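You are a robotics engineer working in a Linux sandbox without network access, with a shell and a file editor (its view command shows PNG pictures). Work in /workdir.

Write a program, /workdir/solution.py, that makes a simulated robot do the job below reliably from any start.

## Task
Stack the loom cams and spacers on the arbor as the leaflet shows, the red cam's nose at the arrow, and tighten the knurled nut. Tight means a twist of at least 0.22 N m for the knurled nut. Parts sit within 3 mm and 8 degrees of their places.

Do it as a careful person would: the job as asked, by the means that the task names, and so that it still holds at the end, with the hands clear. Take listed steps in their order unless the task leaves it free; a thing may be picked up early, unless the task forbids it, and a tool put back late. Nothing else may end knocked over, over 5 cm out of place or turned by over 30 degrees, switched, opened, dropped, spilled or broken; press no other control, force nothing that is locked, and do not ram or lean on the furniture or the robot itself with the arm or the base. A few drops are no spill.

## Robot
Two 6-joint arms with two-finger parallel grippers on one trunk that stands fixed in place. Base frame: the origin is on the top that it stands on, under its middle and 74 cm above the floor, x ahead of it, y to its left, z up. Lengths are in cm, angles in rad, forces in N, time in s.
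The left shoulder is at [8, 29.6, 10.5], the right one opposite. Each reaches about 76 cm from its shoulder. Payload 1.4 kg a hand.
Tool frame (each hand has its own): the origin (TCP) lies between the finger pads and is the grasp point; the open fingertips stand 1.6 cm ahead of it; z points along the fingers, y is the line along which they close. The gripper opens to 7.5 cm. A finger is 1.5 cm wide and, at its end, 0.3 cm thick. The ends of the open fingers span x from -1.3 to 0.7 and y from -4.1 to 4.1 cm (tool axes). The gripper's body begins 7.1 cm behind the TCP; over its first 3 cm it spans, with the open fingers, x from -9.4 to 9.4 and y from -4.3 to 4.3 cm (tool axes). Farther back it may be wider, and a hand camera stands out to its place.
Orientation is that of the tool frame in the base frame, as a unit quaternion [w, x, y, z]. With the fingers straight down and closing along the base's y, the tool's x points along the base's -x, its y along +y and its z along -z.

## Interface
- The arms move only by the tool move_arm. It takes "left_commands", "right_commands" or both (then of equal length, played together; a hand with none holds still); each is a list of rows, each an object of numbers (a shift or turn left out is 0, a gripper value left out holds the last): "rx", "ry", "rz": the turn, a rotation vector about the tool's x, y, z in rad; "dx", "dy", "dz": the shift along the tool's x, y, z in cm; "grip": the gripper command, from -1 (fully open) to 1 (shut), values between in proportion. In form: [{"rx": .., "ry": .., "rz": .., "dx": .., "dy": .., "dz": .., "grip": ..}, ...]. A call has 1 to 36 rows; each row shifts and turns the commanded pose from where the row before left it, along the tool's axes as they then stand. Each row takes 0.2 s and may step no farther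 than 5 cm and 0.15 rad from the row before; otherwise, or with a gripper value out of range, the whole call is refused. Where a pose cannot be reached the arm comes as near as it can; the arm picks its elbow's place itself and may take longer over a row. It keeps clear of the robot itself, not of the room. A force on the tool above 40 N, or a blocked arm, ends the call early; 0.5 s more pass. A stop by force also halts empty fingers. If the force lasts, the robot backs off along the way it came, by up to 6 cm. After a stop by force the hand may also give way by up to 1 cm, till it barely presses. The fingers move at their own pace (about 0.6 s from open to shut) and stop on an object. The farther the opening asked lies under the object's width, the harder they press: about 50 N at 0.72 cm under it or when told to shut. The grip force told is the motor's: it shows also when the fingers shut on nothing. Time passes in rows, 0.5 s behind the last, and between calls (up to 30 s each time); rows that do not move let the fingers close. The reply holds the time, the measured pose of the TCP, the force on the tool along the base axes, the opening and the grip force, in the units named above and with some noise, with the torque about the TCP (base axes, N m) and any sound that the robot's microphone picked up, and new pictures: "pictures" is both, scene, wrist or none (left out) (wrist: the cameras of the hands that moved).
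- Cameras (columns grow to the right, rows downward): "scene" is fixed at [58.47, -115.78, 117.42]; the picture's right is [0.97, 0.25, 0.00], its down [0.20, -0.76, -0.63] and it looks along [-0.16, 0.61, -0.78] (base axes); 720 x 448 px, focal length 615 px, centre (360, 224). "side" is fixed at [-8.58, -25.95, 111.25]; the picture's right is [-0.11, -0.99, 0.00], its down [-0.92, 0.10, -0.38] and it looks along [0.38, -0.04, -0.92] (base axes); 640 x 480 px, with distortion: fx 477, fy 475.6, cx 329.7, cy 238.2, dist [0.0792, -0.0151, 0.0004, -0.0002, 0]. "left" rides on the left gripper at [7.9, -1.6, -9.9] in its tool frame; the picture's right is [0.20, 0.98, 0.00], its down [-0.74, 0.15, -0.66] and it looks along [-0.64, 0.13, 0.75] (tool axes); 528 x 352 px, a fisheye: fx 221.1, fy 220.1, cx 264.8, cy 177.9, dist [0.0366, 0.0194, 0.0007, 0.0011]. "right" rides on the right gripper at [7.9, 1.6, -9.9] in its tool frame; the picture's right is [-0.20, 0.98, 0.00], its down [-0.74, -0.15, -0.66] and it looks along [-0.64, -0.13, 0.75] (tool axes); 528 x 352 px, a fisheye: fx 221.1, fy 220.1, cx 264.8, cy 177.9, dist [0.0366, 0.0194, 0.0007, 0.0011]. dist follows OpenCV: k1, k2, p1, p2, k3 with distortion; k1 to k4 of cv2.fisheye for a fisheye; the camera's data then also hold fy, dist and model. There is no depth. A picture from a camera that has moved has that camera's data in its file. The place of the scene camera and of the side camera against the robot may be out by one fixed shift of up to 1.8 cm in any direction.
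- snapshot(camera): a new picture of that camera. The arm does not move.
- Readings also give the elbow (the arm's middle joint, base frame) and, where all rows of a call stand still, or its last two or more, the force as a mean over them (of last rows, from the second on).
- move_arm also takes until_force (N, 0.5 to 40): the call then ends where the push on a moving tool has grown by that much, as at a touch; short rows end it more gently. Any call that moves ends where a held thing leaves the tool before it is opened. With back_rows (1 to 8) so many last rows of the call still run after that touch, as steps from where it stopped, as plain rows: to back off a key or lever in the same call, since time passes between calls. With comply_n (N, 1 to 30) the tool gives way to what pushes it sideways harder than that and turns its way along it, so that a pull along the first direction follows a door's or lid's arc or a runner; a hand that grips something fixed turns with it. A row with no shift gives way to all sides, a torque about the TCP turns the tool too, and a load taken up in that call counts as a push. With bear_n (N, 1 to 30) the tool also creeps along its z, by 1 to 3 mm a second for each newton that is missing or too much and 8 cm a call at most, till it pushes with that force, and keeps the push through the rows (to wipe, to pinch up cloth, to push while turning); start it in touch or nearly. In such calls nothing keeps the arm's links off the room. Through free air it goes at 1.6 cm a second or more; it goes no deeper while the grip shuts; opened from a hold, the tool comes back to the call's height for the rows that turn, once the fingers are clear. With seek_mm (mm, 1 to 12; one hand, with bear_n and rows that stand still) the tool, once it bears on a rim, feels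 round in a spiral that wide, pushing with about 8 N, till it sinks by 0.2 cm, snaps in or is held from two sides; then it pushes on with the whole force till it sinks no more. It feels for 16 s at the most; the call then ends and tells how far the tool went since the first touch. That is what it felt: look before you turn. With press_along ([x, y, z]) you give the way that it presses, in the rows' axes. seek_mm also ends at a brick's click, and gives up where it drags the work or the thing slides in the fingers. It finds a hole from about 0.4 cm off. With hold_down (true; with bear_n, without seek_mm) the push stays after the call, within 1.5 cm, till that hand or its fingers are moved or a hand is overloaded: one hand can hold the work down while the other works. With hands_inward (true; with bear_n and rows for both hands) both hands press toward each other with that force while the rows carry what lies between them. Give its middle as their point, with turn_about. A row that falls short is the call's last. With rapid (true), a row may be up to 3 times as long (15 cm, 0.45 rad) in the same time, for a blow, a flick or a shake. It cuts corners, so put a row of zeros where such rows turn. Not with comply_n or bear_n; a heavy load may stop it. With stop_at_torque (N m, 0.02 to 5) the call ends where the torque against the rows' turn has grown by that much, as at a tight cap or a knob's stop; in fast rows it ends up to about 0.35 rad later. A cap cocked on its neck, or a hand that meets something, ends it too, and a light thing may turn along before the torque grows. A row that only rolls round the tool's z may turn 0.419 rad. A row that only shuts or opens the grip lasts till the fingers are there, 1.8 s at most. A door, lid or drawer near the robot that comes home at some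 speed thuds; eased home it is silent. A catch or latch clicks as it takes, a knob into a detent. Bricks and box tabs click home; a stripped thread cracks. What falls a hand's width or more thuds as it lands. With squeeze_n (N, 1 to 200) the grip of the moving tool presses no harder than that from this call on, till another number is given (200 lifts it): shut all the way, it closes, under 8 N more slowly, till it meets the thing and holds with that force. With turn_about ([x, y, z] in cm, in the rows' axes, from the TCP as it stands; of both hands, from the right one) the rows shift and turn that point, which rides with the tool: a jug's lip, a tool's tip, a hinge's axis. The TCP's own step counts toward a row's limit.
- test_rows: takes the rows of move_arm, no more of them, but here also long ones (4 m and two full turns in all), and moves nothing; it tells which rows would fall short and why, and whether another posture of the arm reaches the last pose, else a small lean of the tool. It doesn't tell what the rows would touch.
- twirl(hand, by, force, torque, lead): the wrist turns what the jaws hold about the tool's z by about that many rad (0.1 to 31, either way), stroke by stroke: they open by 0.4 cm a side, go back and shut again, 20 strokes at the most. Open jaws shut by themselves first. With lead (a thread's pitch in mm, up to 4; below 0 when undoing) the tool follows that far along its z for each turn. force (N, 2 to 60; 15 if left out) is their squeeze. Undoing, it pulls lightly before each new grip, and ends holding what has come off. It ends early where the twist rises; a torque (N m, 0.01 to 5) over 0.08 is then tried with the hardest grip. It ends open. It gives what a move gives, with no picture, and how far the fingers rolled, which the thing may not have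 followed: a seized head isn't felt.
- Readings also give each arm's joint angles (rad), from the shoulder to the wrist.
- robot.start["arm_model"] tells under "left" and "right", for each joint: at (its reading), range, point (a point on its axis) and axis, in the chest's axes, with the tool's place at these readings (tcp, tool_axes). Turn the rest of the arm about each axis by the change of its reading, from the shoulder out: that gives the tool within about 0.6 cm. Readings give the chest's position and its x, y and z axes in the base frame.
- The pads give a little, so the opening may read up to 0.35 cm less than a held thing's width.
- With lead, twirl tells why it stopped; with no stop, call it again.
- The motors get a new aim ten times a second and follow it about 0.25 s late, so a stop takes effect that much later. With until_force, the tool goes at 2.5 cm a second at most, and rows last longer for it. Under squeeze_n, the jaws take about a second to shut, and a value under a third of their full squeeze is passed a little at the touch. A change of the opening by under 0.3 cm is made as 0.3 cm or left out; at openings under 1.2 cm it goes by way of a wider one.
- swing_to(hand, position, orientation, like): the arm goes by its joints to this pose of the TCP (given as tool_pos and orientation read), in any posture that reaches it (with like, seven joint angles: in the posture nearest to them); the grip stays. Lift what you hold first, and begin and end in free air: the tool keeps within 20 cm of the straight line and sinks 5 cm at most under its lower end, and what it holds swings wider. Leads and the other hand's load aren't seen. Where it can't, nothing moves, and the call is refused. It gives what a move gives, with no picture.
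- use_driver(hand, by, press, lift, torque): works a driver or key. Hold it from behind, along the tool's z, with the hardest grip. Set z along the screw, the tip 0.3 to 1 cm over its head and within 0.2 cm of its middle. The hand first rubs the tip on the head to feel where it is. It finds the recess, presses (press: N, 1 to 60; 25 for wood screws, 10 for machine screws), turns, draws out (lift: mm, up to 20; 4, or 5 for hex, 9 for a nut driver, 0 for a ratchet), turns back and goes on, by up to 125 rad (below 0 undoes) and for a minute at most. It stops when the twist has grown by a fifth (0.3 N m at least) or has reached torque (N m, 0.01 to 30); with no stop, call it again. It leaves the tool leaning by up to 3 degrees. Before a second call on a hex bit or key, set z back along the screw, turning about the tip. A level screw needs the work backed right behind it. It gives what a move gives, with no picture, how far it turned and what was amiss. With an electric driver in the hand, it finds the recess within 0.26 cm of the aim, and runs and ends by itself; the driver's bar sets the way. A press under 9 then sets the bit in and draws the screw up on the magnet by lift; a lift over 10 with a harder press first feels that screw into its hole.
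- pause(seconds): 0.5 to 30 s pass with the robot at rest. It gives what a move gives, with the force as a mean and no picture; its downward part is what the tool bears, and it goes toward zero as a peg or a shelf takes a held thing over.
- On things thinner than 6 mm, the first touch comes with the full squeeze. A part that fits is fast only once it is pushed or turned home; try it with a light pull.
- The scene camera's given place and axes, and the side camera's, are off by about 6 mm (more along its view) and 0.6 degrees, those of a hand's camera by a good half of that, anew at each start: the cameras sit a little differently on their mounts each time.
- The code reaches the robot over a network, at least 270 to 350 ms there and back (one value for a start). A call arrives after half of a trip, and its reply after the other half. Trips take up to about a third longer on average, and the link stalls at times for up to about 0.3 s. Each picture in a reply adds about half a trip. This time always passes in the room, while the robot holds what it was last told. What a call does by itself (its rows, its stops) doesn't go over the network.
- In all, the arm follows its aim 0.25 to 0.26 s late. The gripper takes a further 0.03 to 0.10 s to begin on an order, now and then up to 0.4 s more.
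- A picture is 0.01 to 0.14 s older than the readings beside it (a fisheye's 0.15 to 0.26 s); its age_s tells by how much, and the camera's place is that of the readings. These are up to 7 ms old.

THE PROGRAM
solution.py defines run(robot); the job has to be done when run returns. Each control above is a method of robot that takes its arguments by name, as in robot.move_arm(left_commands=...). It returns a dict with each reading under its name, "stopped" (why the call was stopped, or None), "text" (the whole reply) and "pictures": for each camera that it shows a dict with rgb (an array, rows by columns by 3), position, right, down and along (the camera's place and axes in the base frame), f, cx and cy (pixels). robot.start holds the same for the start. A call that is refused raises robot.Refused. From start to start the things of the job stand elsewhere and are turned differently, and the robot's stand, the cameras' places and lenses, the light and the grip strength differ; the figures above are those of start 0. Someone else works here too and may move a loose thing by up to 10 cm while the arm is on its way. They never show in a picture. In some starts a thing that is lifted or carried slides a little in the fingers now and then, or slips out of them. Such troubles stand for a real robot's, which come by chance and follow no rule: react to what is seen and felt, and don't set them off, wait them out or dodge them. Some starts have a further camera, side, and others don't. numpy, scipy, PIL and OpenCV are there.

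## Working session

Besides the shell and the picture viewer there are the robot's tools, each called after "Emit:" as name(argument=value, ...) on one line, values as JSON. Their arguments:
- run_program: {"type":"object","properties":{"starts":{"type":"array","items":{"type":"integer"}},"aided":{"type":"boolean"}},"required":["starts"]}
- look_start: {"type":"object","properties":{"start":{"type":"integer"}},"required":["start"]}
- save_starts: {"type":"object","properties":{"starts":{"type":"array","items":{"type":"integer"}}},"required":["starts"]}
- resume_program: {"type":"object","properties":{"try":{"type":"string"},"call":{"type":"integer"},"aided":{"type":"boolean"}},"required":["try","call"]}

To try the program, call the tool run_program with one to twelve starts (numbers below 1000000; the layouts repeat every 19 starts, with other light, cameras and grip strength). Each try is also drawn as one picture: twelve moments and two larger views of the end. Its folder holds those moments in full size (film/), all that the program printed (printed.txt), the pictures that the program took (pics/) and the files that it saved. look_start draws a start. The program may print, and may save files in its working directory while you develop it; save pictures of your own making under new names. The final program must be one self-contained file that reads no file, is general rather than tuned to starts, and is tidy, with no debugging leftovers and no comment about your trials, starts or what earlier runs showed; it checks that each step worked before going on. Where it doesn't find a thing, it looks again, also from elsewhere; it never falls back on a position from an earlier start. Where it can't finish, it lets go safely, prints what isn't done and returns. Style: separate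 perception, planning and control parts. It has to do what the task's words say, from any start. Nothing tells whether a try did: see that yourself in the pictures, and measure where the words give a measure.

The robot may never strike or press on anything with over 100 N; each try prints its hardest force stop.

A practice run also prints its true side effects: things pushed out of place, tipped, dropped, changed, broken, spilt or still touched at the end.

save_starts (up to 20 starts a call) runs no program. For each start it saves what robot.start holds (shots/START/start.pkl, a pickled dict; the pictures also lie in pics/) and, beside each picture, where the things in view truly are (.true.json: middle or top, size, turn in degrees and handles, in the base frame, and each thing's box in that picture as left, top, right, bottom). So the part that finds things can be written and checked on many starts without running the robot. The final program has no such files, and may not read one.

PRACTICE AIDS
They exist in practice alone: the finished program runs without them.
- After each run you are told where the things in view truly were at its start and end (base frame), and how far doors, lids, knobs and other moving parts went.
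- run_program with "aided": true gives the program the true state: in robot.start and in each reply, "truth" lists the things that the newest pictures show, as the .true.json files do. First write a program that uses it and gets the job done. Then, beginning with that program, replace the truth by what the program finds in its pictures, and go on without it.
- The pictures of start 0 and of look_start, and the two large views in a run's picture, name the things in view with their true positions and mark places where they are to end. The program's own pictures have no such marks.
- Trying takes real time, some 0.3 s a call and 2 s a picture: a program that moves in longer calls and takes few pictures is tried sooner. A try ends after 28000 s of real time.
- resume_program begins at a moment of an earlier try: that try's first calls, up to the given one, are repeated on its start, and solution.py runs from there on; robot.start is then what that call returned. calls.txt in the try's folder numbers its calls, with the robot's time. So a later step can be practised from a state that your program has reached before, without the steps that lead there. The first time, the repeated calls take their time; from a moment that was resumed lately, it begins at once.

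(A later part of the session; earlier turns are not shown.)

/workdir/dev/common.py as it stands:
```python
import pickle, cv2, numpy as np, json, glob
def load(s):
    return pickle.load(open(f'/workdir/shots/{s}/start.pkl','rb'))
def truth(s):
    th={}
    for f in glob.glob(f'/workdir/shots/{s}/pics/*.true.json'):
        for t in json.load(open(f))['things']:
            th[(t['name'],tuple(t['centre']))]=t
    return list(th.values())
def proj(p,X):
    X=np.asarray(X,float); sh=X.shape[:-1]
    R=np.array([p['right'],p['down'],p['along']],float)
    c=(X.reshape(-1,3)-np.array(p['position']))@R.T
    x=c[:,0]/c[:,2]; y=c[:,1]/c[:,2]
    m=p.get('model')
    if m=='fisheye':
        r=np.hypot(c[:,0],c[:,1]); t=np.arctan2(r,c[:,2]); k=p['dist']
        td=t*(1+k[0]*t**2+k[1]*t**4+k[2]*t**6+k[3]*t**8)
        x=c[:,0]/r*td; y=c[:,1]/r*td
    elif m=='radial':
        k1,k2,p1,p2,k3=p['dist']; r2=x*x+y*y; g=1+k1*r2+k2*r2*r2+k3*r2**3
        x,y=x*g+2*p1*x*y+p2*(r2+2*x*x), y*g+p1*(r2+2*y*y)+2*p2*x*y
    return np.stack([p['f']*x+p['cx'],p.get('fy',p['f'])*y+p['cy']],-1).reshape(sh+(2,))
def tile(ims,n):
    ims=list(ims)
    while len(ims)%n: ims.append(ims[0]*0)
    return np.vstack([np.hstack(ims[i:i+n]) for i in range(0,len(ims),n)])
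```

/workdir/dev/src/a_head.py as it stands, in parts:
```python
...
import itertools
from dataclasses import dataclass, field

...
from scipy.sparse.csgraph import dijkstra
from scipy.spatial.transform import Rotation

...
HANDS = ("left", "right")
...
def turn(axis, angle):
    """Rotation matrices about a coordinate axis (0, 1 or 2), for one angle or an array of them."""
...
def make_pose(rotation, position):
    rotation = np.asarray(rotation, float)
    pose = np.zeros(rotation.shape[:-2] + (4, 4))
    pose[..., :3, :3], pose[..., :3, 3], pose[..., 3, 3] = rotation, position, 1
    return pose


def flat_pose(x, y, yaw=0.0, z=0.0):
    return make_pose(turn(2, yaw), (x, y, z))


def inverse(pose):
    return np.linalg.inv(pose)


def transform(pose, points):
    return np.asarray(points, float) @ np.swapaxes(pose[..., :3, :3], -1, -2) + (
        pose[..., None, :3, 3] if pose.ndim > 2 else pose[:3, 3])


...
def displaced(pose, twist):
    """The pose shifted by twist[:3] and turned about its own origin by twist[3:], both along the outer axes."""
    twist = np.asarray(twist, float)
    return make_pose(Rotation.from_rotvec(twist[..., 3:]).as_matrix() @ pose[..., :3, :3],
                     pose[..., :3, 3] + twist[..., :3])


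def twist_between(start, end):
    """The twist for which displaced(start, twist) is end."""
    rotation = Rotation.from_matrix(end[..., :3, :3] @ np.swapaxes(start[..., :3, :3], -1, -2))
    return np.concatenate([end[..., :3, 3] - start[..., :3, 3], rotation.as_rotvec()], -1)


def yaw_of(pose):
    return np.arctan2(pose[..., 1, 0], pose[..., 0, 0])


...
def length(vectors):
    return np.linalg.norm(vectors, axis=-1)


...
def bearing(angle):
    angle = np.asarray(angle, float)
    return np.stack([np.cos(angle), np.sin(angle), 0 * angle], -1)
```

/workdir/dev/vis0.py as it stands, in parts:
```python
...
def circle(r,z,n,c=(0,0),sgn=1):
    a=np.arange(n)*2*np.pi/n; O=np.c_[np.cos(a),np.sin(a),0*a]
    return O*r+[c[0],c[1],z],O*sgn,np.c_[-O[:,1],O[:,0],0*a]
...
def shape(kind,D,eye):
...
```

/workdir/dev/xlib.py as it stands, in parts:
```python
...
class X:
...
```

View /workdir/v/a.png

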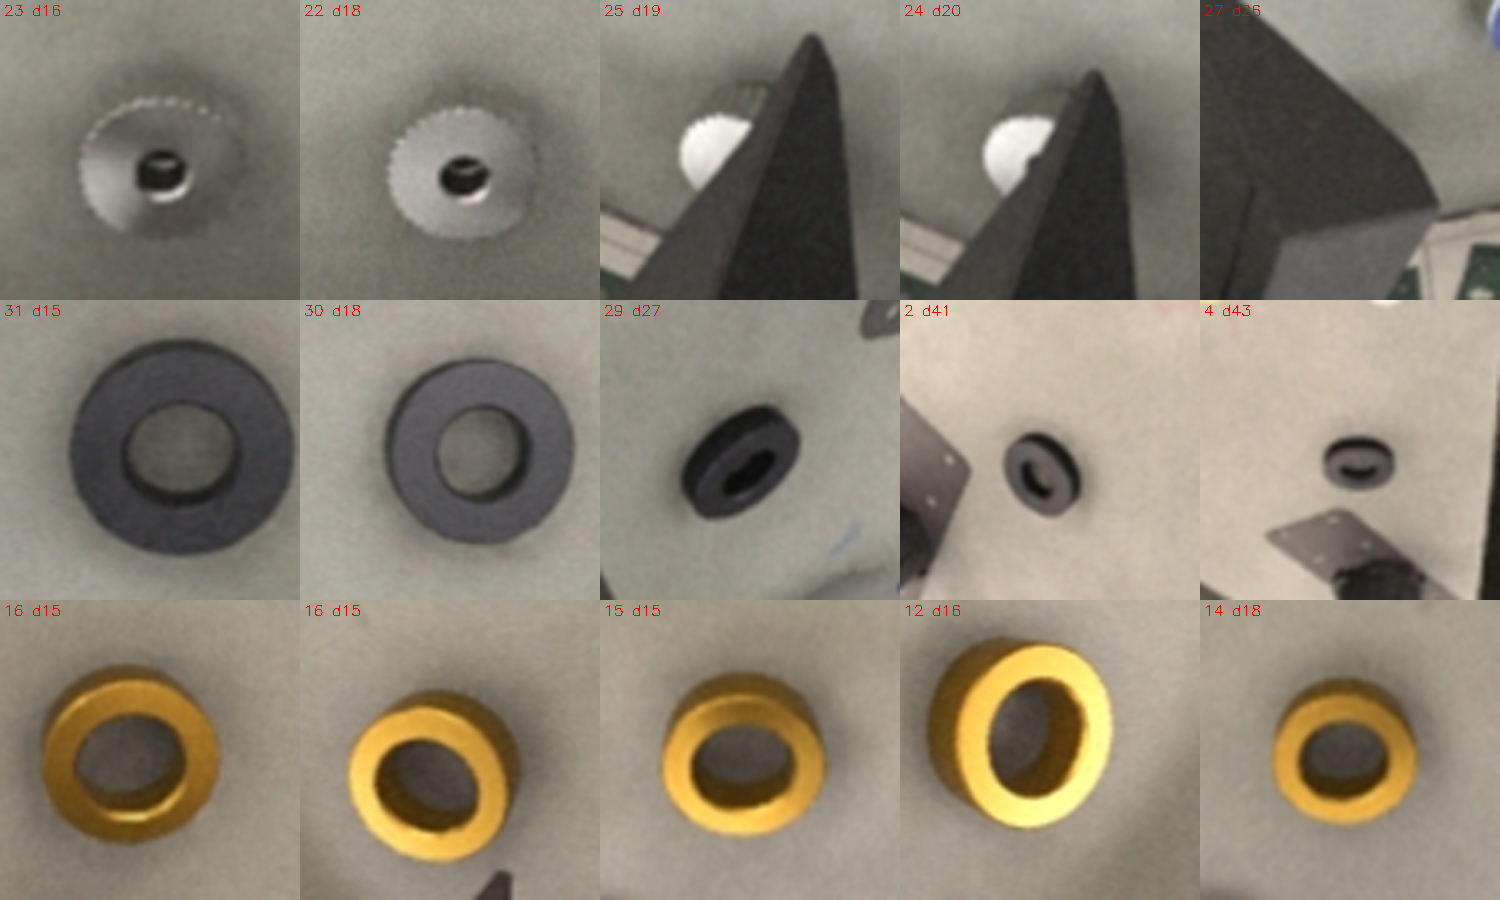

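View /workdir/v/b.png

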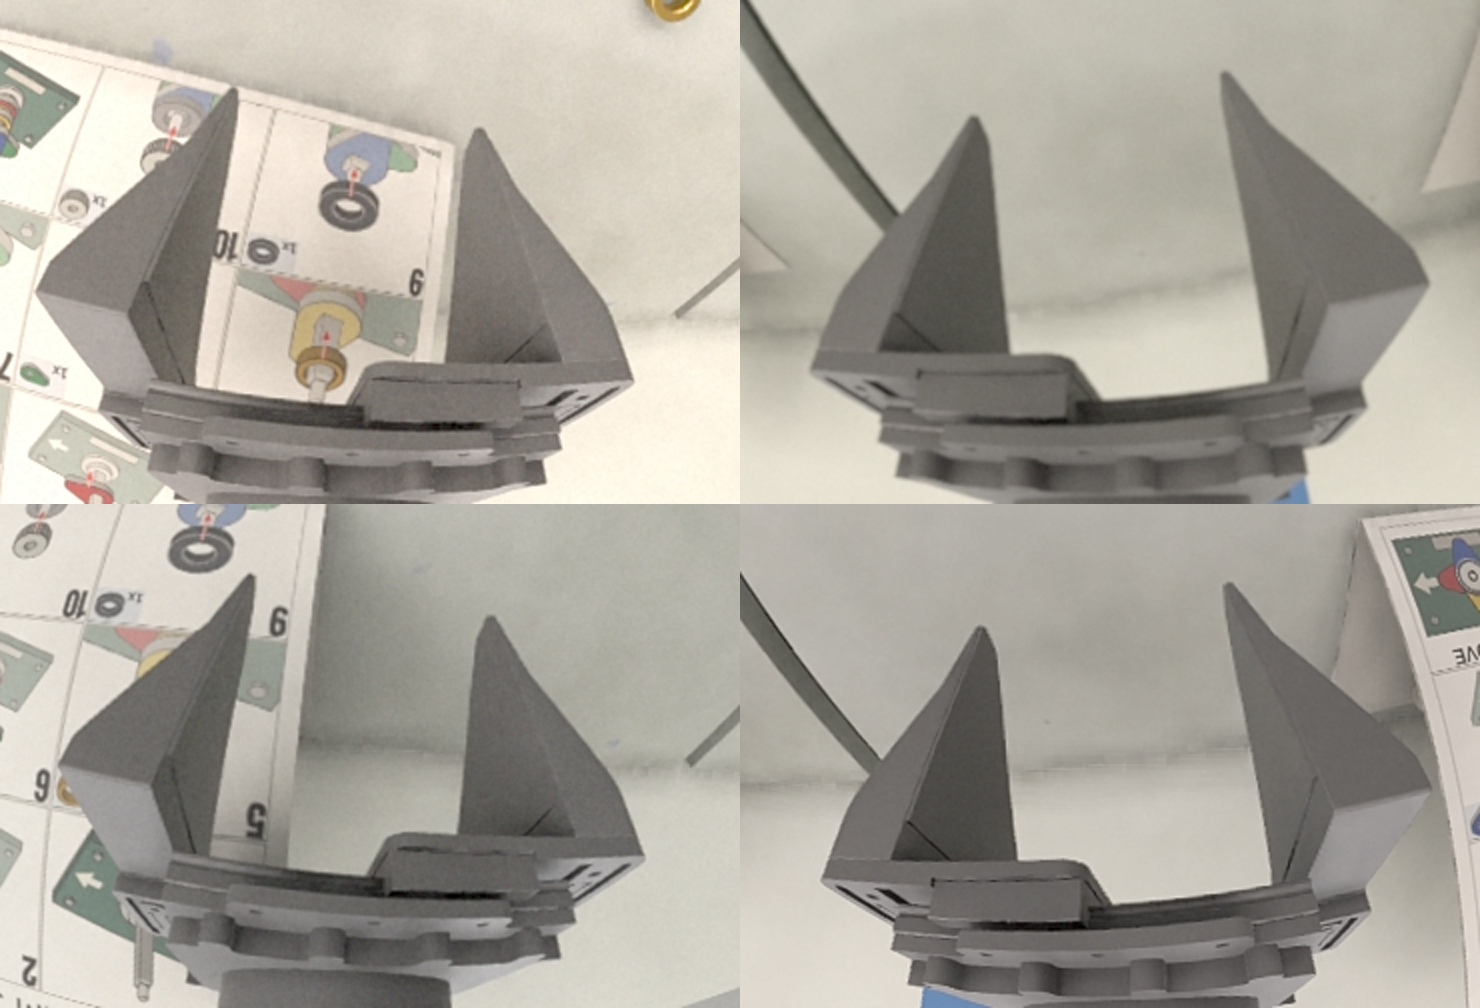

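```bash
cd /workdir; export OMP_NUM_THREADS=1 OPENBLAS_NUM_THREADS=1
python - <<'E'
p='dev/src/a_head.py'; s=open(p).read()
s=s.replace("from dataclasses import dataclass, field","from dataclasses import astuple, dataclass, field").replace("from scipy.spatial.transform import Rotation","from scipy.spatial import ConvexHull\nfrom scipy.spatial.transform import Rotation")
s=s.rstrip()+'''


def arc(radius, z=0.0, centre=(0, 0), start=0.0, end=2 * np.pi, pieces=32):
    return radius * bearing(np.linspace(start, end, pieces + 1)) + (*centre, z)


def rectangle(left, right, front, back, z=0.0):
    return np.array([(right, front, z), (right, back, z), (left, back, z), (left, front, z), (right, front, z)])


def prism(foot, height):
    return np.vstack([foot, foot + (0, 0, height)])


def rod(start, end, radius):
    """Corner points round a rod with rounded ends."""
    start, axis = np.asarray(start, float), np.subtract(end, start)
    ring = arc(1.04 * radius, pieces=10)
    corners = np.vstack([prism(ring, length(axis)), prism(0.5 * ring - (0, 0, radius), length(axis) + 2 * radius)])
    return start + Rotation.align_vectors([axis], [(0, 0, 1)])[0].apply(corners)


class Solid:
    """The convex hull of some points, as an obstacle or as a thing that hides others."""

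    def __init__(self, corners):
        planes = np.unique(ConvexHull(corners).equations.round(6), axis=0)
        self.normals, self.offsets = planes[:, :3].T, planes[:, 3]
        self.low, self.high = np.min(corners, 0), np.max(corners, 0)

    def distance(self, points):
        """Never more than the true distance; negative inside."""
        return (points @ self.normals + self.offsets).max(-1)

    def hides(self, eye, points, margin):
        """Whether the solid, grown by the margin, lies between the eye and each point."""
        height, rate = eye @ self.normals + self.offsets - margin, (points - eye) @ self.normals + 1e-9
        enters = np.where(rate < 0, -height / rate, 0).max(-1)
        leaves = np.where(rate > 0, -height / rate, 1).min(-1)
        return enters < np.minimum(leaves, 1)
'''
open(p,'w').write(s)
E
cat > dev/src/b_see.py <<'E'


# ======================================================================================================================
# PERCEPTION
# ======================================================================================================================

class View:
    """One picture, scaled so that the table is white, with its camera and the solids that hide parts of it."""
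    GAMMA = 1.6

    def __init__(self, picture, pose, occluders, focus):
        self.lens, self.pose, self.eye, self.occluders = picture, pose, pose[:3, 3], list(occluders)
        self.image = picture["rgb"].astype(np.float32)
        around = np.stack(np.meshgrid(*[np.arange(-24, 25, 3.0)] * 2, [0.0]), -1).reshape(-1, 3) + (*focus[:2], 0)
        table = around[self.sees(around)]
        white = np.median(self.colours(table) if len(table) > 20 else self.image.reshape(-1, 3), 0)
        self.image = (self.image / np.maximum(white, 1).astype(np.float32)) ** self.GAMMA

    @staticmethod
    def told_pose(picture):
        axes = np.array([picture["right"], picture["down"], picture["along"]]).T
        return make_pose(Rotation.from_matrix(axes).as_matrix(), picture["position"])

    def project(self, points):
        x, y, z = np.moveaxis((points - self.eye) @ self.pose[:3, :3], -1, 0)
        model, k = self.lens.get("model"), self.lens.get("dist")
        if model == "fisheye":
            out = np.hypot(x, y) + 1e-9
            angle = np.arctan2(out, z)
            scale = angle * np.polyval([*k[::-1], 1], angle ** 2) / out
            x, y = x * scale, y * scale
        else:
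            x, y = x / np.maximum(z, 1e-3), y / np.maximum(z, 1e-3)
            if k is not None:
                r2 = np.minimum(x * x + y * y, 2)
                scale = np.polyval([k[4], k[1], k[0], 1], r2)
                x, y = (x * scale + 2 * k[2] * x * y + k[3] * (r2 + 2 * x * x),
                        y * scale + 2 * k[3] * x * y + k[2] * (r2 + 2 * y * y))
        return np.stack([self.lens["f"] * x + self.lens["cx"], self.lens.get("fy", self.lens["f"]) * y + self.lens["cy"]], -1)

    def frames(self, points):
        """Whether points lie inside the picture."""
        pixels, size = self.project(points), np.array(self.image.shape[1::-1])
        inside = ((pixels > 3) & (pixels < size - 4)).all(-1)
        if self.lens.get("model") == "fisheye":
            inside &= length(pixels - size / 2) < size[0] / 2 - 10
        return inside

    def sees(self, points, margin=0.2):
        seen = self.frames(points)
        for solid in self.occluders:
            seen &= ~solid.hides(self.eye, points, margin)
        return seen

    def sample(self, pixels):
        grid = np.clip(pixels, -9, 9999).astype(np.float32).reshape(len(pixels), -1, 2)
        return cv2.remap(self.image, grid, None, cv2.INTER_LINEAR, borderMode=cv2.BORDER_REPLICATE).reshape(
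            pixels.shape[:-1] + (3,))

    def colours(self, points):
        return self.sample(self.project(points))

    def pixels_per_cm(self, point):
        return self.lens["f"] / length(point - self.eye)


@dataclass
class Outline:
    """Points on a thing's edges.  Going along an edge, the side that has more of the contrast lies to the left."""
    points: np.ndarray
    tangents: np.ndarray
    contrasts: np.ndarray  # weights of red, green and blue; zeros where any change of colour counts
    walls: np.ndarray  # depth of the wall under a point: where it faces the camera, its foot is the edge

    @classmethod
    def along(cls, corners, contrast=(0, 0, 0), wall=0.0, spacing=0.35):
        points, tangents = [], []
        for start, step in zip(np.asarray(corners, float), np.diff(corners, axis=0)):
            count = max(1, int(length(step) / spacing))
            points += [start + step * (i + 1) / (count + 1) for i in range(count)]
            tangents += [step / length(step)] * count
        return cls(np.array(points), np.array(tangents), np.tile(contrast, (len(points), 1)), np.full(len(points), wall))

    def __add__(self, other):
        return Outline(*map(np.concatenate, zip(astuple(self), astuple(other))))

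    def seen_from(self, eye):
        facing = (np.cross(self.tangents, (0, 0, 1)) * (eye - self.points)).sum(1) > 0
        return self.points - np.outer(facing * self.walls, (0, 0, 1))


@dataclass
class Fit:
    """A fitted pose, the share of the outline that is in sight, and the share of that which lies on edges."""
    pose: np.ndarray
    in_sight: float
    support: float
    covariance: np.ndarray


def find_edges(view, points, tangents, contrasts, reach):
    """For each outline point, the best edge across it within so many pixels: its pixel, normal and strength."""
    pixels = view.project(points)
    along = view.project(points + 0.01 * tangents) - pixels
    along /= length(along)[:, None] + 1e-12
    across = along[:, ::-1] * (-1, 1)
    steps = np.arange(-reach - 3, reach + 3.1, 0.5)
    line = pixels[:, None] + steps[:, None] * across[:, None]
    profile = np.mean([view.sample(line + side * along[:, None]) for side in (-1, 0, 1)], 0)
    slope = -2 * gaussian_filter1d(profile, 1.6, axis=1, order=1)
    strength = np.where(contrasts.any(1)[:, None], (slope * contrasts[:, None]).sum(2), length(slope) / 1.7)
    before, here, after = strength[:, :-2], strength[:, 1:-1], strength[:, 2:]
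    steps = steps[1:-1]
    peaks = np.where((here >= before) & (here >= after) & (abs(steps) <= reach + 0.5), here, 0)
    best = np.arange(len(points)), (peaks * np.exp(-0.5 * (steps / reach) ** 2)).argmax(1)
    bend = np.minimum(before[best] - 2 * here[best] + after[best], -1e-6)
    offset = steps[best[1]] + 0.25 * np.clip((before[best] - after[best]) / bend, -2, 2)
    return pixels + offset[:, None] * across, across, peaks[best]


def fit_outline(view, outline, guess, spread, reach=8.0):
    """Moves an outline onto the picture's edges.  spread is the guess's standard error, as a twist in its own axes."""
    nudges = np.vstack([np.zeros(6), 1e-4 * np.eye(6)])
    prior = np.diag(np.asarray(spread, float) ** -2)
    twist, information, in_sight, support = np.zeros(6), prior, 0.0, 0.0
    for width in (reach, reach * 0.7, reach * 0.45, 2.5, 2.0):
        width = max(width, 2.0)
        pose = guess @ displaced(np.eye(4), twist)
        local = outline.seen_from(transform(inverse(pose), view.eye))
        points = transform(pose, local)
        seen = view.sees(points)
        edges, across, strength = find_edges(view, points, outline.tangents @ pose[:3, :3].T, outline.contrasts, width)
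        used = seen & (strength > 0.02)
        if used.sum() < 6:
            return Fit(pose, seen.mean(), 0.0, np.linalg.inv(prior))
        for _ in range(3):
            pixels = view.project(transform(guess @ displaced(np.eye(4), twist + nudges), local[used]))
            misses = ((pixels - edges[used]) * across[used]).sum(-1)
            slopes = (misses[1:] - misses[0]) / 1e-4
            weights = np.minimum(strength[used] / 0.06, 1) / ((width / 3) ** 2 + 2 * misses[0] ** 2)
            information = (slopes * weights) @ slopes.T + prior
            twist -= np.linalg.solve(information, (slopes * weights) @ misses[0] + prior @ twist)
        in_sight, support = seen.mean(), (abs(misses[0]) < 1.0).sum() / seen.sum()
    return Fit(guess @ displaced(np.eye(4), twist), in_sight, support, np.linalg.inv(information))
E
cat > dev/build.py <<'E'
import glob,sys
def source(): return ''.join(open(f).read() for f in sorted(glob.glob('/workdir/dev/src/*.py')))
if __name__=='__main__':
    s=source(); open('/workdir/dev/sol.py','w').write(s)
    if len(sys.argv)>1:
        extra=''.join('\n\n'+open(f).read() for f in sys.argv[1:] if f!='final')
        open('/workdir/solution.py','w').write(s+extra)
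E
python dev/build.py
cat > dev/fing2.py <<'E'
import sys; sys.path.insert(0,'/workdir/dev')
from common import load,tile
from sol import *
from scipy.optimize import least_squares
np.set_printoptions(precision=2,suppress=True,linewidth=200)
def tool(r,h):
    q=r[h+'_orientation']; return make_pose(Rotation.from_quat([*q[1:],q[0]]).as_matrix(),r[h+'_tool_pos'])
def rays(v,px):
    p=v.lens; u=cv2.fisheye.undistortPoints(np.array(px,float).reshape(-1,1,2),np.array([[p['f'],0,p['cx']],[0,p['fy'],p['cy']],[0,0,1]]),np.array(p['dist'])).reshape(-1,2)
    return np.c_[u,np.ones(len(u))]@v.pose[:3,:3].T
V=[];ims=[]
for h in HANDS:
    acc=[]
    for s in range(19):
        st=load(s); p=st['pictures'][h]; v=View(p,View.told_pose(p),[],st[h+'_tool_pos'])
        v.pose=inverse(tool(st,h))@v.pose; v.eye=v.pose[:3,3]; V.append((s,h,v,st[h+'_gripper_width']))
    print(h,np.mean([v.pose for _,k,v,_ in V if k==h],0).round(4),np.std([v.eye for _,k,v,_ in V if k==h],0))
pickle=__import__('pickle'); pickle.dump(V,open('/tmp/fv.pkl','wb'))
for s,h,v,w in V:
    if s==2:
        px=np.array([(252,575),(175,690),(62,765),(212,865),(490,617),(460,830),(525,680),(612,790),(642,850)] if h=='left' else [(980,627),(1015,858),(945,685),(860,790),(822,875),(1227,584),(1272,885),(1275,645),(1410,750),(1430,790)])
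        px=(px-((0,504) if h=='left' else (740,504)))/2+(80,100)
        for u,d in zip(px,rays(v,px)):
            y=3.75*np.sign(d[1]); print(h,u,v.eye+d*(y-v.eye[1])/d[1],v.eye+d*(1.5*y-v.eye[1])/d[1])
E
python dev/fing2.py
```

```text
left [[ 0.2  -0.74 -0.64  7.89]
 [ 0.98  0.15  0.13 -1.63]
 [-0.   -0.66  0.75 -9.96]
 [ 0.    0.    0.    1.  ]] [0.06 0.04 0.01]
right [[ -0.2   -0.74  -0.64   7.9 ]
 [  0.98  -0.15  -0.13   1.64]
 [ -0.    -0.66   0.75 -10.01]
 [  0.     0.     0.     1.  ]] [0.08 0.07 0.02]
left [206.  135.5] [ 1.02 -3.75  1.  ] [-5.24 -5.62 11.01]
left [167.5 193. ] [ 2.67 -3.75 -5.32] [-2.09 -5.62 -1.09]
left [111.  230.5] [ 4.55 -3.75 -8.11] [ 1.52 -5.62 -6.43]
left [186.  280.5] [-5.11 -3.75 -5.12] [-16.96  -5.62  -0.7 ]
left [325.  156.5] [0.72 3.75 1.44] [-1.73  5.62  5.35]
left [310. 263.] [-4.16  3.75 -3.5 ] [-8.3   5.62 -1.28]
left [342.5 188. ] [ 1.25  3.75 -2.06] [-1.02  5.62  0.66]
left [386. 243.] [ 2.6   3.75 -6.27] [ 0.79  5.62 -5.  ]
left [401. 273.] [ 2.77  3.75 -7.54] [ 1.01  5.62 -6.72]
right [200.  161.5] [ 1.02 -3.75  0.35] [-1.34 -5.62  3.96]
right [217.5 277. ] [-4.03 -3.75 -4.64] [-8.16 -5.62 -2.77]
right [182.5 190.5] [ 1.55 -3.75 -2.67] [-0.63 -5.62 -0.12]
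right [140. 243.] [ 2.77 -3.75 -6.49] [ 1.01 -5.62 -5.26]
right [121.  285.5] [ 2.9  -3.75 -8.14] [ 1.19 -5.62 -7.48]
right [323.5 140. ] [0.34 3.75 1.42] [-6.28  5.62 11.56]
right [346.  290.5] [-5.43  3.75 -5.74] [-17.17   5.62  -1.95]
right [347.5 170.5] [ 1.99  3.75 -3.54] [-3.16  5.62  2.21]
right [415. 223.] [ 4.4   3.75 -7.95] [ 1.38  5.62 -6.12]
right [425. 243.] [ 4.4   3.75 -8.4 ] [ 1.37  5.62 -6.96]
```

```bash
cd /workdir; export OMP_NUM_THREADS=1 OPENBLAS_NUM_THREADS=1
cat > dev/fing3.py <<'E'
import sys,pickle; sys.path.insert(0,'/workdir/dev')
from common import load,tile
from sol import *
from scipy.optimize import least_squares
np.set_printoptions(precision=2,suppress=True,linewidth=200)
V=pickle.load(open('/tmp/fv.pkl','rb'))
DARK=(-1/3,)*3
# inner back edge from base to tip, tip, outer front edge
C0=np.array([(-4.3,3.75,-4.0),(-2.3,3.75,-1.),(-.9,3.75,1.55),(.55,3.8,1.6),(.6,4.1,1.5),(.7,4.4,-1.3),(1.1,5.7,-5.3)])
free=np.array([(1,0,0),(1,0,0),(1,0,1),(1,1,0),(1,1,1),(1,1,1),(1,1,0)],bool)
NS=[10,8,2,1,8,10]
def outl(C):
    P=[];T=[]
    for sy in(1,-1):
        for a,b,n in zip(C[:-1],C[1:],NS):
            t=(b-a)/length(b-a); s=(np.arange(n)+1.)/(n+1)
            P.append((a+s[:,None]*(b-a))*(1,sy,1)); T.append(np.tile(t*(1,sy,1)*-sy,(n,1)))
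    P=np.vstack(P); return Outline(P,np.vstack(T),np.tile(DARK,(len(P),1)),np.zeros(len(P)))
C=C0.copy(); X=np.zeros((len(V),6))
SP=np.array([.3,.3,.3,.006,.006,.006])
for it in range(4):
    O=outl(C); M=[]
    for i,(s,h,v,w) in enumerate(V):
        f=fit_outline(v,O,np.eye(4),SP,12); X[i]=twist_between(np.eye(4),f.pose)
        e,n,st=find_edges(v,transform(f.pose,O.points),O.tangents,O.contrasts,3 if it else 5); M.append((e,n,st>.04,f.support))
    def res(x):
        D=C.copy(); D[free]=x[:free.sum()]; P=outl(D).points; Y=x[free.sum():].reshape(-1,6)
        r=[((v.project(transform(displaced(np.eye(4),y),P))-e)*n).sum(1)[ok] for (s,h,v,w),y,(e,n,ok,_) in zip(V,Y,M)]
        return np.concatenate(r+[(Y/SP).ravel()*.3,(D-C0)[free]*1.])
    r=least_squares(res,np.r_[C[free],X.ravel()],loss='soft_l1',f_scale=.4,max_nfev=8); C[free]=r.x[:free.sum()]; X=r.x[free.sum():].reshape(-1,6)
    print(it,np.median(abs(r.fun)),np.array([m[3] for m in M]).min(),np.mean([m[3] for m in M]))
print(C); print(X.mean(0),X[:19].mean(0),X.std(0)); print(np.c_[X[:,:3],X[:,3:]/DEG][:8]); print(np.sqrt(np.diag(f.covariance)))
ims=[]
for i in (1,2,20,21):
    s,h,v,w=V[i]; im=cv2.resize((255*(v.lens['rgb'][:,:,::-1]/255)**.6).astype(np.uint8),None,fx=3,fy=3,interpolation=cv2.INTER_CUBIC)
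    for u in v.project(transform(displaced(np.eye(4),X[i]),outl(C).points)): cv2.circle(im,tuple(np.round((u+.5)*3-.5).astype(int)),1,(0,0,255),-1)
    ims.append(im[380:860,380:1180])
cv2.imwrite('/workdir/v/a.png',tile(ims,2))
E
time python dev/fing3.py
```

```text
0 0.10271014232952358 0.7307692307692307 0.9109311740890685
1 0.09319482505852639 0.8717948717948718 0.9726720647773279
2 0.08895486452380477 0.8846153846153846 0.9736842105263159
3 0.08836489882438303 0.8717948717948718 0.9716599190283404
[[-4.16  3.75 -4.  ]
 [-2.26  3.75 -1.  ]
 [-0.52  3.75  1.23]
 [ 0.7   3.9   1.6 ]
 [ 0.8   4.15 -0.22]
 [ 0.95  4.33 -1.94]
 [ 1.27  5.38 -5.3 ]]
[ 0.04 -0.1   0.22  0.    0.    0.  ] [-0.02 -0.14  0.22 -0.01 -0.    0.  ] [0.28 0.16 0.33 0.01 0.01 0.01]
[[ 0.11  0.04 -0.13 -0.38 -0.05  0.1 ]
 [-0.29 -0.37 -0.01 -0.19 -0.65  0.29]
 [-0.   -0.04  0.57 -0.77  0.    0.32]
 [-0.43 -0.1  -0.19 -0.82 -0.65  0.08]
 [ 0.04 -0.03  0.18 -1.03  0.22  0.45]
 [-0.2  -0.14  0.4  -0.89  0.24  0.18]
 [ 0.12 -0.53  0.01 -0.73  0.05  0.22]
 [-0.08 -0.29  0.09 -0.58 -0.13  0.29]]
[0.02 0.01 0.03 0.   0.   0.  ]
real	0m16.862s
user	0m16.647s
sys	0m0.140s
```

View /workdir/v/a.png

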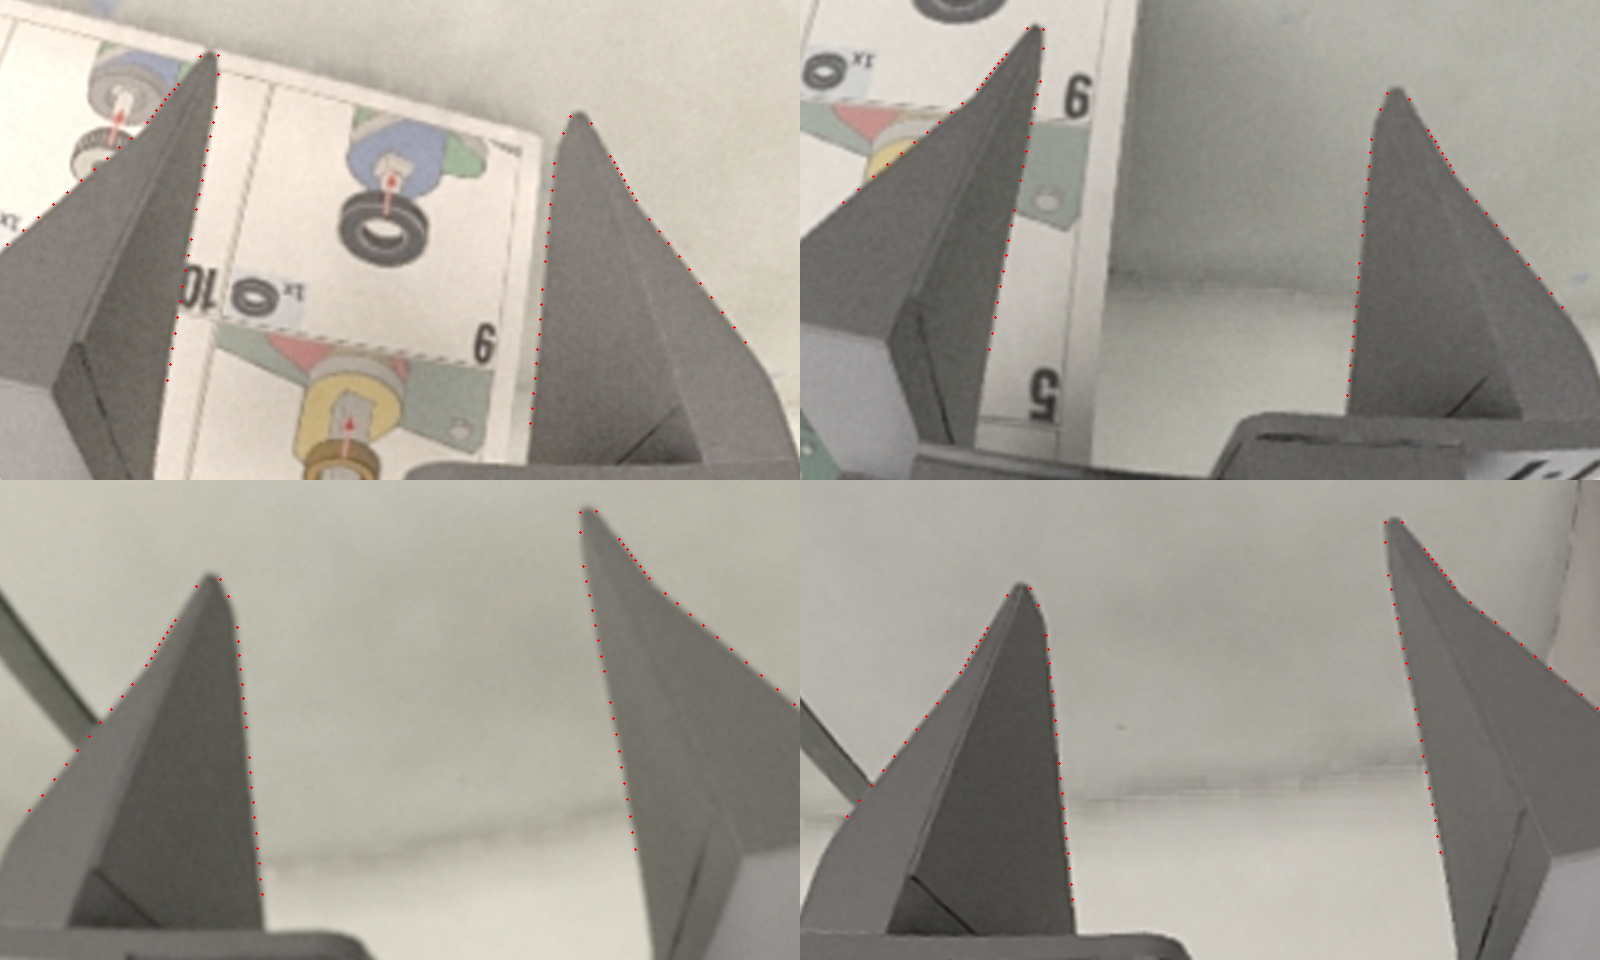

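```bash
cd /workdir; export OMP_NUM_THREADS=1 OPENBLAS_NUM_THREADS=1
cat > dev/fing3.py <<'E'
import sys,pickle; sys.path.insert(0,'/workdir/dev')
from common import load,tile
from sol import *
from scipy.optimize import least_squares
np.set_printoptions(precision=2,suppress=True,linewidth=200)
V=pickle.load(open('/tmp/fv.pkl','rb'))
DARK=(-1/3,)*3
C0=np.array([[(-4.16,3.75,-4.0),(-.52,3.75,1.3),(.65,3.75,1.6),(.7,4.05,1.5),(.95,4.35,-1.7),(1.27,5.4,-5.3)]]*2)
free=np.array([[(1,0,0),(1,0,1),(1,0,0),(1,1,1),(1,1,1),(1,1,0)]]*2,bool)
NS=[18,2,1,9,11]
def outl(CC,side):
    P=[];T=[]
    for sy,C in zip((side,-side),CC):   # far, near
        for a,b,n in zip(C[:-1],C[1:],NS):
            t=(b-a)/length(b-a); s=(np.arange(n)+1.)/(n+1)
            P.append((a+s[:,None]*(b-a))*(1,sy,1)); T.append(np.tile(t*(1,sy,1)*-sy,(n,1)))
    P=np.vstack(P); return Outline(P,np.vstack(T),np.tile(DARK,(len(P),1)),np.zeros(len(P)))
C=C0.copy(); X=np.zeros((len(V),6)); sd=dict(left=1,right=-1)
SP=np.array([.3,.3,.3,.006,.006,.006])
for it in range(4):
    M=[]
    for i,(s,h,v,w) in enumerate(V):
        O=outl(C,sd[h]); f=fit_outline(v,O,np.eye(4),SP,12); X[i]=twist_between(np.eye(4),f.pose)
        e,n,st=find_edges(v,transform(f.pose,O.points),O.tangents,O.contrasts,3 if it else 5); M.append((e,n,st>.04,f.support))
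    def res(x):
        D=C.copy(); D[free]=x[:free.sum()]; P={h:outl(D,sd[h]).points for h in HANDS}; Y=x[free.sum():].reshape(-1,6)
        r=[((v.project(transform(displaced(np.eye(4),y),P[h]))-e)*n).sum(1)[ok] for (s,h,v,w),y,(e,n,ok,_) in zip(V,Y,M)]
        return np.concatenate(r+[(Y/SP).ravel()*.3,(D-C0)[free]*.5,((Y[:19].mean(0)+Y[19:].mean(0)*(1,-1,1,-1,1,-1))/SP)*10])
    r=least_squares(res,np.r_[C[free],X.ravel()],loss='soft_l1',f_scale=.4,max_nfev=15,x_scale='jac'); C[free]=r.x[:free.sum()]; X=r.x[free.sum():].reshape(-1,6)
    print(it,np.median(abs(r.fun)),np.array([m[3] for m in M]).min(),np.mean([m[3] for m in M]))
X[:,3:]/=DEG
print(C); print(X[19:].mean(0),X[:19].mean(0),X.std(0)); print(X[:8]); print(np.sqrt(np.diag(f.covariance)))
E
time python dev/fing3.py
```

```text
0 0.09720249949185922 0.7926829268292683 0.8956996148908858
1 0.07601358831629515 0.8414634146341463 0.9707958921694478
2 0.07678606717196382 0.8536585365853658 0.9727214377406931
3 0.07613841856360859 0.8658536585365854 0.9707958921694478
[[[-4.69  3.75 -4.  ]
  [-0.65  3.75  1.46]
  [ 0.94  3.75  1.6 ]
  [ 0.72  4.12  0.77]
  [ 0.88  4.34 -1.4 ]
  [ 0.99  5.81 -5.3 ]]

 [[-3.66  3.75 -4.  ]
  [-0.87  3.75  1.31]
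  [ 1.11  3.75  1.6 ]
  [ 0.92  4.19 -0.1 ]
  [ 1.08  4.37 -1.68]
  [ 1.39  5.6  -5.3 ]]]
[ 0.05 -0.08 -0.11  0.16 -0.01  0.02] [-0.07 -0.12 -0.11  0.16  0.01  0.02] [0.28 0.16 0.32 0.24 0.25 0.2 ]
[[ 0.06  0.06 -0.46  0.47 -0.09 -0.06]
 [-0.34 -0.35 -0.34  0.51 -0.5  -0.01]
 [-0.05 -0.02  0.23  0.11  0.01  0.16]
 [-0.48 -0.08 -0.51 -0.03 -0.57 -0.13]
 [-0.02 -0.01 -0.15 -0.21  0.2   0.2 ]
 [-0.26 -0.12  0.07 -0.11  0.25 -0.02]
 [ 0.05 -0.51 -0.29 -0.07  0.13 -0.12]
 [-0.14 -0.27 -0.22  0.16 -0.08 -0.01]]
[0.02 0.01 0.03 0.   0.   0.  ]
real	0m27.245s
user	0m27.017s
sys	0m0.212s
```

```bash
cd /workdir; export OMP_NUM_THREADS=1 OPENBLAS_NUM_THREADS=1
cat >> dev/src/b_see.py <<'E'


DARK, PALE, TEAL = (-0.33, -0.33, -0.33), (0.6, 0.1, 0.3), (-1.6, 1.3, 0.3)
TINTS = {RED: (1, -0.5, -0.5), YELLOW: (0.5, 0.5, -1), GREEN: (-0.5, 1, -0.5), BLUE: (-0.5, -0.5, 1),
         SPACER: (0.8, 0.2, -1), COLLAR: DARK, NUT: (0, 0, 0)}


def rim(kind, z=0.0, inset=0.0):
    """A part's outer edge, anticlockwise."""
    if not kind.is_cam:
        return arc(kind.radius - inset, z)
    flank = np.arccos((kind.radius - NOSE_RADIUS) / NOSE_CENTRE)
    back = arc(kind.radius - inset, z, start=flank, end=2 * np.pi - flank, pieces=28)
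    return np.vstack([back, arc(NOSE_RADIUS - inset, z, (NOSE_CENTRE, 0), -flank, flank, 10), back[:1]])


def part_outline(kind):
    top, bore, tint = kind.height, kind.bore, TINTS[kind]
    if kind.is_cam:
        return (Outline.along(rim(kind, top, 0.05), tint)
                + Outline.along(rectangle(-bore, bore, -bore, bore, top)[::-1], tint))
    if kind is NUT:
        return Outline.along(rim(kind, top, 0.05)) + Outline.along(arc(bore, top, pieces=20), DARK)
    return Outline.along(rim(kind, top, 0.02), tint, top) + Outline.along(arc(bore, top, pieces=20))


def plate_outline():
    (x, y), z = PLATE_HALF, PLATE_TOP
    arrow = [(4.87, -0.5), (6.18, -0.5), (6.18, -1.41), (7.92, 0), (6.18, 1.41), (6.18, 0.5), (4.87, 0.5), (4.87, -0.5)]
    outline = (Outline.along(rectangle(-x, x, -y, y, z), TEAL, z, spacing=0.5)
               + Outline.along(rectangle(-3.52, 3.52, -5.3, -3.58, z)[:4], PALE)
               + Outline.along([(*corner, z) for corner in arrow], PALE)
               + Outline.along(arc(2.76, 1.6)[::-1], TEAL))
    for bolt in itertools.product((-7, 7), (-4, 4)):
        outline += Outline.along(arc(0.6, 1.5, bolt, pieces=10)[::-1], TEAL)
    return outline


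def finger_outline():
    """The edges of the open fingers as a hand's camera sees them, in the tool's frame."""
    edge = np.array([(-4.16, 3.75, -4.0), (-0.52, 3.75, 1.23), (0.7, 3.9, 1.6), (0.8, 4.15, -0.2), (0.95, 4.33, -1.94),
                     (1.27, 5.38, -5.3)])
    return Outline.along(edge[::-1], DARK) + Outline.along(edge * (1, -1, 1), DARK)


OUTLINES = {kind: part_outline(kind) for kind in KINDS}
PLATE_OUTLINE, FINGER_OUTLINE = plate_outline(), finger_outline()


class TopView:
    """A square of a level plane, cut from a picture and seen from straight above."""

    def __init__(self, view, centre, half_size, z, cell):
        self.cell, steps = cell, np.arange(-half_size, half_size, cell)
        self.points = np.stack(np.meshgrid(centre[0] + steps, centre[1] + steps, [z]), -1)[:, :, 0]
        self.image = np.where(view.frames(self.points)[..., None], view.colours(self.points), np.float32(1))

    def tinge(self, weights):
        """How much of a tint each cell has, whatever the light on it."""
        return (self.image @ np.float32(weights)) / (self.image.mean(2) + np.float32(0.08))

    def mean_over(self, values, corners, without=None):
        """The mean of the values over a convex figure set down at each cell, leaving out a figure within it."""
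        half = int(abs(corners[:, :2]).max() / self.cell) + 2
        kernel = np.zeros((2 * half + 1,) * 2, np.uint8)
        for figure, ink in ((corners, 255), (without, 0)):
            if figure is not None:
                cv2.fillConvexPoly(kernel, np.int32(np.round(16 * (figure[:, :2] / self.cell + half))), ink, shift=4)
        return cv2.filter2D(values, -1, np.float32(kernel) / kernel.sum())

    def peaks(self, scores, least, apart, count):
        """The cells of the highest local maxima."""
        tops = np.argwhere((scores >= maximum_filter(scores, int(2 * apart / self.cell) + 1)) & (scores > least))
        return sorted(map(tuple, tops), key=lambda cell: -scores[cell])[:count]


def find_plate(view, centre, half_size):
    """The best fit of the base plate's outline at the places that are coloured and shaped like it."""
    top = TopView(view, centre, half_size, PLATE_TOP, 0.5)
    teal = np.clip(top.tinge(TEAL) / 0.6, 0, 1)
    face = rectangle(-PLATE_HALF[0], PLATE_HALF[0], -PLATE_HALF[1], PLATE_HALF[1])
    yaws = np.arange(0, np.pi, 6 * DEG)
    scores = np.array([top.mean_over(teal, face @ spin.T) - top.mean_over(teal, 1.4 * face @ spin.T, face @ spin.T)
                       for spin in turn(2, yaws)])
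    fits = []
    for cell in top.peaks(scores.max(0), 0.12, 4, 4):
        x, y, _ = top.points[cell]
        for yaw in yaws[scores[:, cell[0], cell[1]].argmax()] + np.array([0, np.pi]):
            spread = (1.5, 1.5, 0.6, 0.04, 0.04, 0.15) if view.lens.get("model") == "fisheye" else (1.5, 1.5, 1e-3, 1e-4, 1e-4, 0.15)
            fits.append(fit_outline(view, PLATE_OUTLINE, flat_pose(x, y, yaw), spread, 1.2 * view.pixels_per_cm(top.points[cell])))
    return sorted(fits, key=lambda fit: -fit.support * fit.in_sight ** 0.5)
E
python dev/build.py
cat > dev/t_plate.py <<'E'
import sys,pickle,time; sys.path.insert(0,'/workdir/dev')
from common import load,tile,truth
from sol import *
np.set_printoptions(precision=2,suppress=True,linewidth=200)
out={}
for s in range(19):
    st=load(s); L=[t for t in truth(s) if 'leaflet' in t['name']][0]; Lp=flat_pose(*L['centre'][:2],L['yaw']*DEG); line=f'{s:2d}'
    for c in('scene','side'):
        p=st['pictures'][c]; v=View(p,View.told_pose(p),[],(25,0)); t=time.time()
        F=find_plate(v,(15,0),70)
        if not F: line+=' none'; continue
        f=F[0]; rel=inverse(f.pose)@Lp; out[s,c]=f
        line+=f' | {f.pose[:2,3]} {yaw_of(f.pose)/DEG:6.1f} sup {[round(float(g.support),2) for g in F[:3]]} leaf {rel[:2,3].round(0)} {yaw_of(rel)/DEG:4.0f}'
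    print(line)
pickle.dump(out,open('/tmp/pl.pkl','wb'))
E
time python dev/t_plate.py
```

```text
 0 | [ 32.58 -22.96]  -45.0 sup [0.74, 0.54, 0.22] leaf [ 8. 32.]    4 | [ 34.52 -23.22]  -44.8 sup [0.85, 0.64, 0.19] leaf [ 7. 31.]    4
 1 | [22.3  15.36]  -90.0 sup [0.73, 0.45, 0.21] leaf [ 0. 32.]   -5 | [20.89 14.09]  -90.2 sup [0.86, 0.64, 0.27] leaf [-1. 34.]   -5
 2 | [17.49  7.73]  -89.8 sup [0.61, 0.41, 0.24] leaf [ 1. 34.]    4 | [17.69  9.41]  -90.4 sup [0.9, 0.68, 0.21] leaf [ 2. 33.]    4Traceback (most recent call last):
  File "/workdir/dev/t_plate.py", line 7, in <module>
    st=load(s); L=[t for t in truth(s) if 'leaflet' in t['name']][0]; Lp=flat_pose(*L['centre'][:2],L['yaw']*DEG); line=f'{s:2d}'
                  ~~~~~~~~~~~~~~~~~~~~~~~~~~~~~~~~~~~~~~~~~~~~~~~^^^
IndexError: list index out of range

real	0m3.262s
user	0m3.022s
sys	0m0.131s
```

```bash
cd /workdir; export OMP_NUM_THREADS=1 OPENBLAS_NUM_THREADS=1
sed -i "s/L=\[t for t in truth(s) if 'leaflet' in t\['name'\]\]\[0\]/L=([t for t in truth(s) if 'leaflet' in t['name']]+[dict(centre=[0,0],yaw=0)])[0]/" dev/t_plate.py; time python dev/t_plate.py; python - <<'E'
import sys; sys.path.insert(0,'/workdir/dev')
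from common import *
for s in range(19): print(s,[(t['name'],t['size']) for t in truth(s) if t['name'] not in('loom cam','cam spacer','thrust collar','knurled nut')], len(truth(s)))
E
```

```text
 0 | [ 32.58 -22.96]  -45.0 sup [0.74, 0.54, 0.22] leaf [ 8. 32.]    4 | [ 34.52 -23.22]  -44.8 sup [0.85, 0.64, 0.19] leaf [ 7. 31.]    4
 1 | [22.3  15.36]  -90.0 sup [0.73, 0.45, 0.21] leaf [ 0. 32.]   -5 | [20.89 14.09]  -90.2 sup [0.86, 0.64, 0.27] leaf [-1. 34.]   -5
 2 | [17.49  7.73]  -89.8 sup [0.61, 0.41, 0.24] leaf [ 1. 34.]    4 | [17.69  9.41]  -90.4 sup [0.9, 0.68, 0.21] leaf [ 2. 33.]    4
 3 | [32.56 23.23] -135.5 sup [0.69, 0.47, 0.21] leaf [40. -6.]  136 | [33.54 21.89] -135.4 sup [0.87, 0.67, 0.28] leaf [39. -8.]  135
 4 | [21.39  6.4 ]  -91.1 sup [0.62, 0.42, 0.25] leaf [-9. 32.]   -5 | [22.02  4.11]  -90.2 sup [0.82, 0.58] leaf [-11.  32.]   -6
 5 | [28.13  3.6 ]  -90.6 sup [0.63, 0.4, 0.13] leaf [ 0. 32.]   -0 | [27.03  3.75]  -90.1 sup [0.94, 0.73, 0.15] leaf [ 1. 33.]   -1
 6 | [32.81 23.45] -134.8 sup [0.87, 0.67, 0.2] leaf [ 7. 32.]   -3 | [33.62 21.17] -134.8 sup [0.53, 0.41, 0.23] leaf [ 6. 30.]   -3
 7 | [23.62 13.54]  -90.0 sup [0.56, 0.39, 0.28] leaf [-4. 31.]    2 | [24.16  4.87]  107.3 sup [0.19, 0.18, 0.09] leaf [  3. -33.]  165
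 8 | [26.04 17.83]  -89.5 sup [0.73, 0.49, 0.19] leaf [-6. 34.]   -4 | [26.79 18.25]  -90.5 sup [0.64, 0.39, 0.17] leaf [-7. 33.]   -2
 9 | [28.18  9.57]  -89.7 sup [0.34, 0.3, 0.25] leaf [ 5. 32.]   -6 | [26.7   8.37]  -89.9 sup [0.88, 0.67, 0.16] leaf [ 4. 33.]   -6
10 | [20.99  5.79]  -90.8 sup [0.56, 0.37, 0.18] leaf [-13.  34.]    2 | [-23.03 -19.5 ]    0.8 sup [0.28, 0.26, 0.23] leaf [79. 37.]  -90
11 | [27.66 10.78]  -89.9 sup [0.71, 0.5, 0.16] leaf [ 8. 30.]   10 | [27.5   8.97]  -90.3 sup [0.68, 0.45, 0.19] leaf [ 6. 30.]   10
12 | [27.98 19.13]  -89.7 sup [0.8, 0.6, 0.2] leaf [ 1. 32.]   -5 | [26.36 17.27]  -91.6 sup [0.37, 0.34, 0.17] leaf [-2. 33.]   -3
13 | [36.25 23.47] -135.2 sup [0.29, 0.27, 0.19] leaf [ 1. 27.]    4 | [32.87 22.01] -135.1 sup [0.88, 0.66, 0.18] leaf [-2. 28.]    4
14 | [61.41 -6.65]    7.4 sup [0.23, 0.22, 0.11] leaf [-0. 17.]  -97 | [26.84 10.18]  -90.1 sup [0.89, 0.66] leaf [-0. 32.]    0
15 | [27.81 10.1 ]  -90.5 sup [0.84, 0.63, 0.25] leaf [-3. 31.]    4 | [27.29  9.06]  -90.3 sup [0.73, 0.53, 0.12] leaf [-4. 32.]    3
16 | [ 83.73 -51.43]  -63.3 sup [0.2, 0.15, 0.11] leaf [-69.   4.]  -23 | [20.03  6.14]  -37.8 sup [0.29, 0.24, 0.09] leaf [25. 27.]  -48
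17 | [21.93  7.63]  -90.3 sup [0.88, 0.68, 0.3] leaf [-1. 32.]   -7 | [22.64  9.12]  -90.1 sup [0.8, 0.64, 0.19] leaf [ 0. 31.]   -7
18 | [26.49  3.47]  -90.5 sup [0.72, 0.55, 0.23] leaf [11. 31.]    3 | [27.69  3.95]  -90.3 sup [0.89, 0.68, 0.1] leaf [12. 30.]    2
0 [('cam leaflet', [42.0, 19.3, 26.5])] 10
1 [('cam leaflet', [42.0, 19.3, 26.5])] 10
2 [('cam leaflet', [42.0, 19.3, 26.5])] 10
3 [] 9
4 [('cam leaflet', [42.0, 19.3, 26.5])] 10
5 [('cam leaflet', [42.0, 19.3, 26.5])] 10
6 [('cam leaflet', [42.0, 19.3, 26.5])] 10
7 [('cam leaflet', [42.0, 19.3, 26.5])] 10
8 [('cam leaflet', [42.0, 19.3, 26.5])] 10
9 [('cam leaflet', [42.0, 19.3, 26.5])] 10
10 [('cam leaflet', [42.0, 19.3, 26.5])] 10
11 [('cam leaflet', [42.0, 19.3, 26.5])] 10
12 [('cam leaflet', [42.0, 19.3, 26.5])] 10
13 [('cam leaflet', [42.0, 19.3, 26.5])] 10
14 [('cam leaflet', [42.0, 19.3, 26.5])] 10
15 [('cam leaflet', [42.0, 19.3, 26.5])] 10
16 [('cam leaflet', [42.0, 19.3, 26.5])] 10
17 [('cam leaflet', [42.0, 19.3, 26.5])] 10
18 [('cam leaflet', [42.0, 19.3, 26.5])] 10
real	0m16.575s
user	0m16.280s
sys	0m0.161s
```

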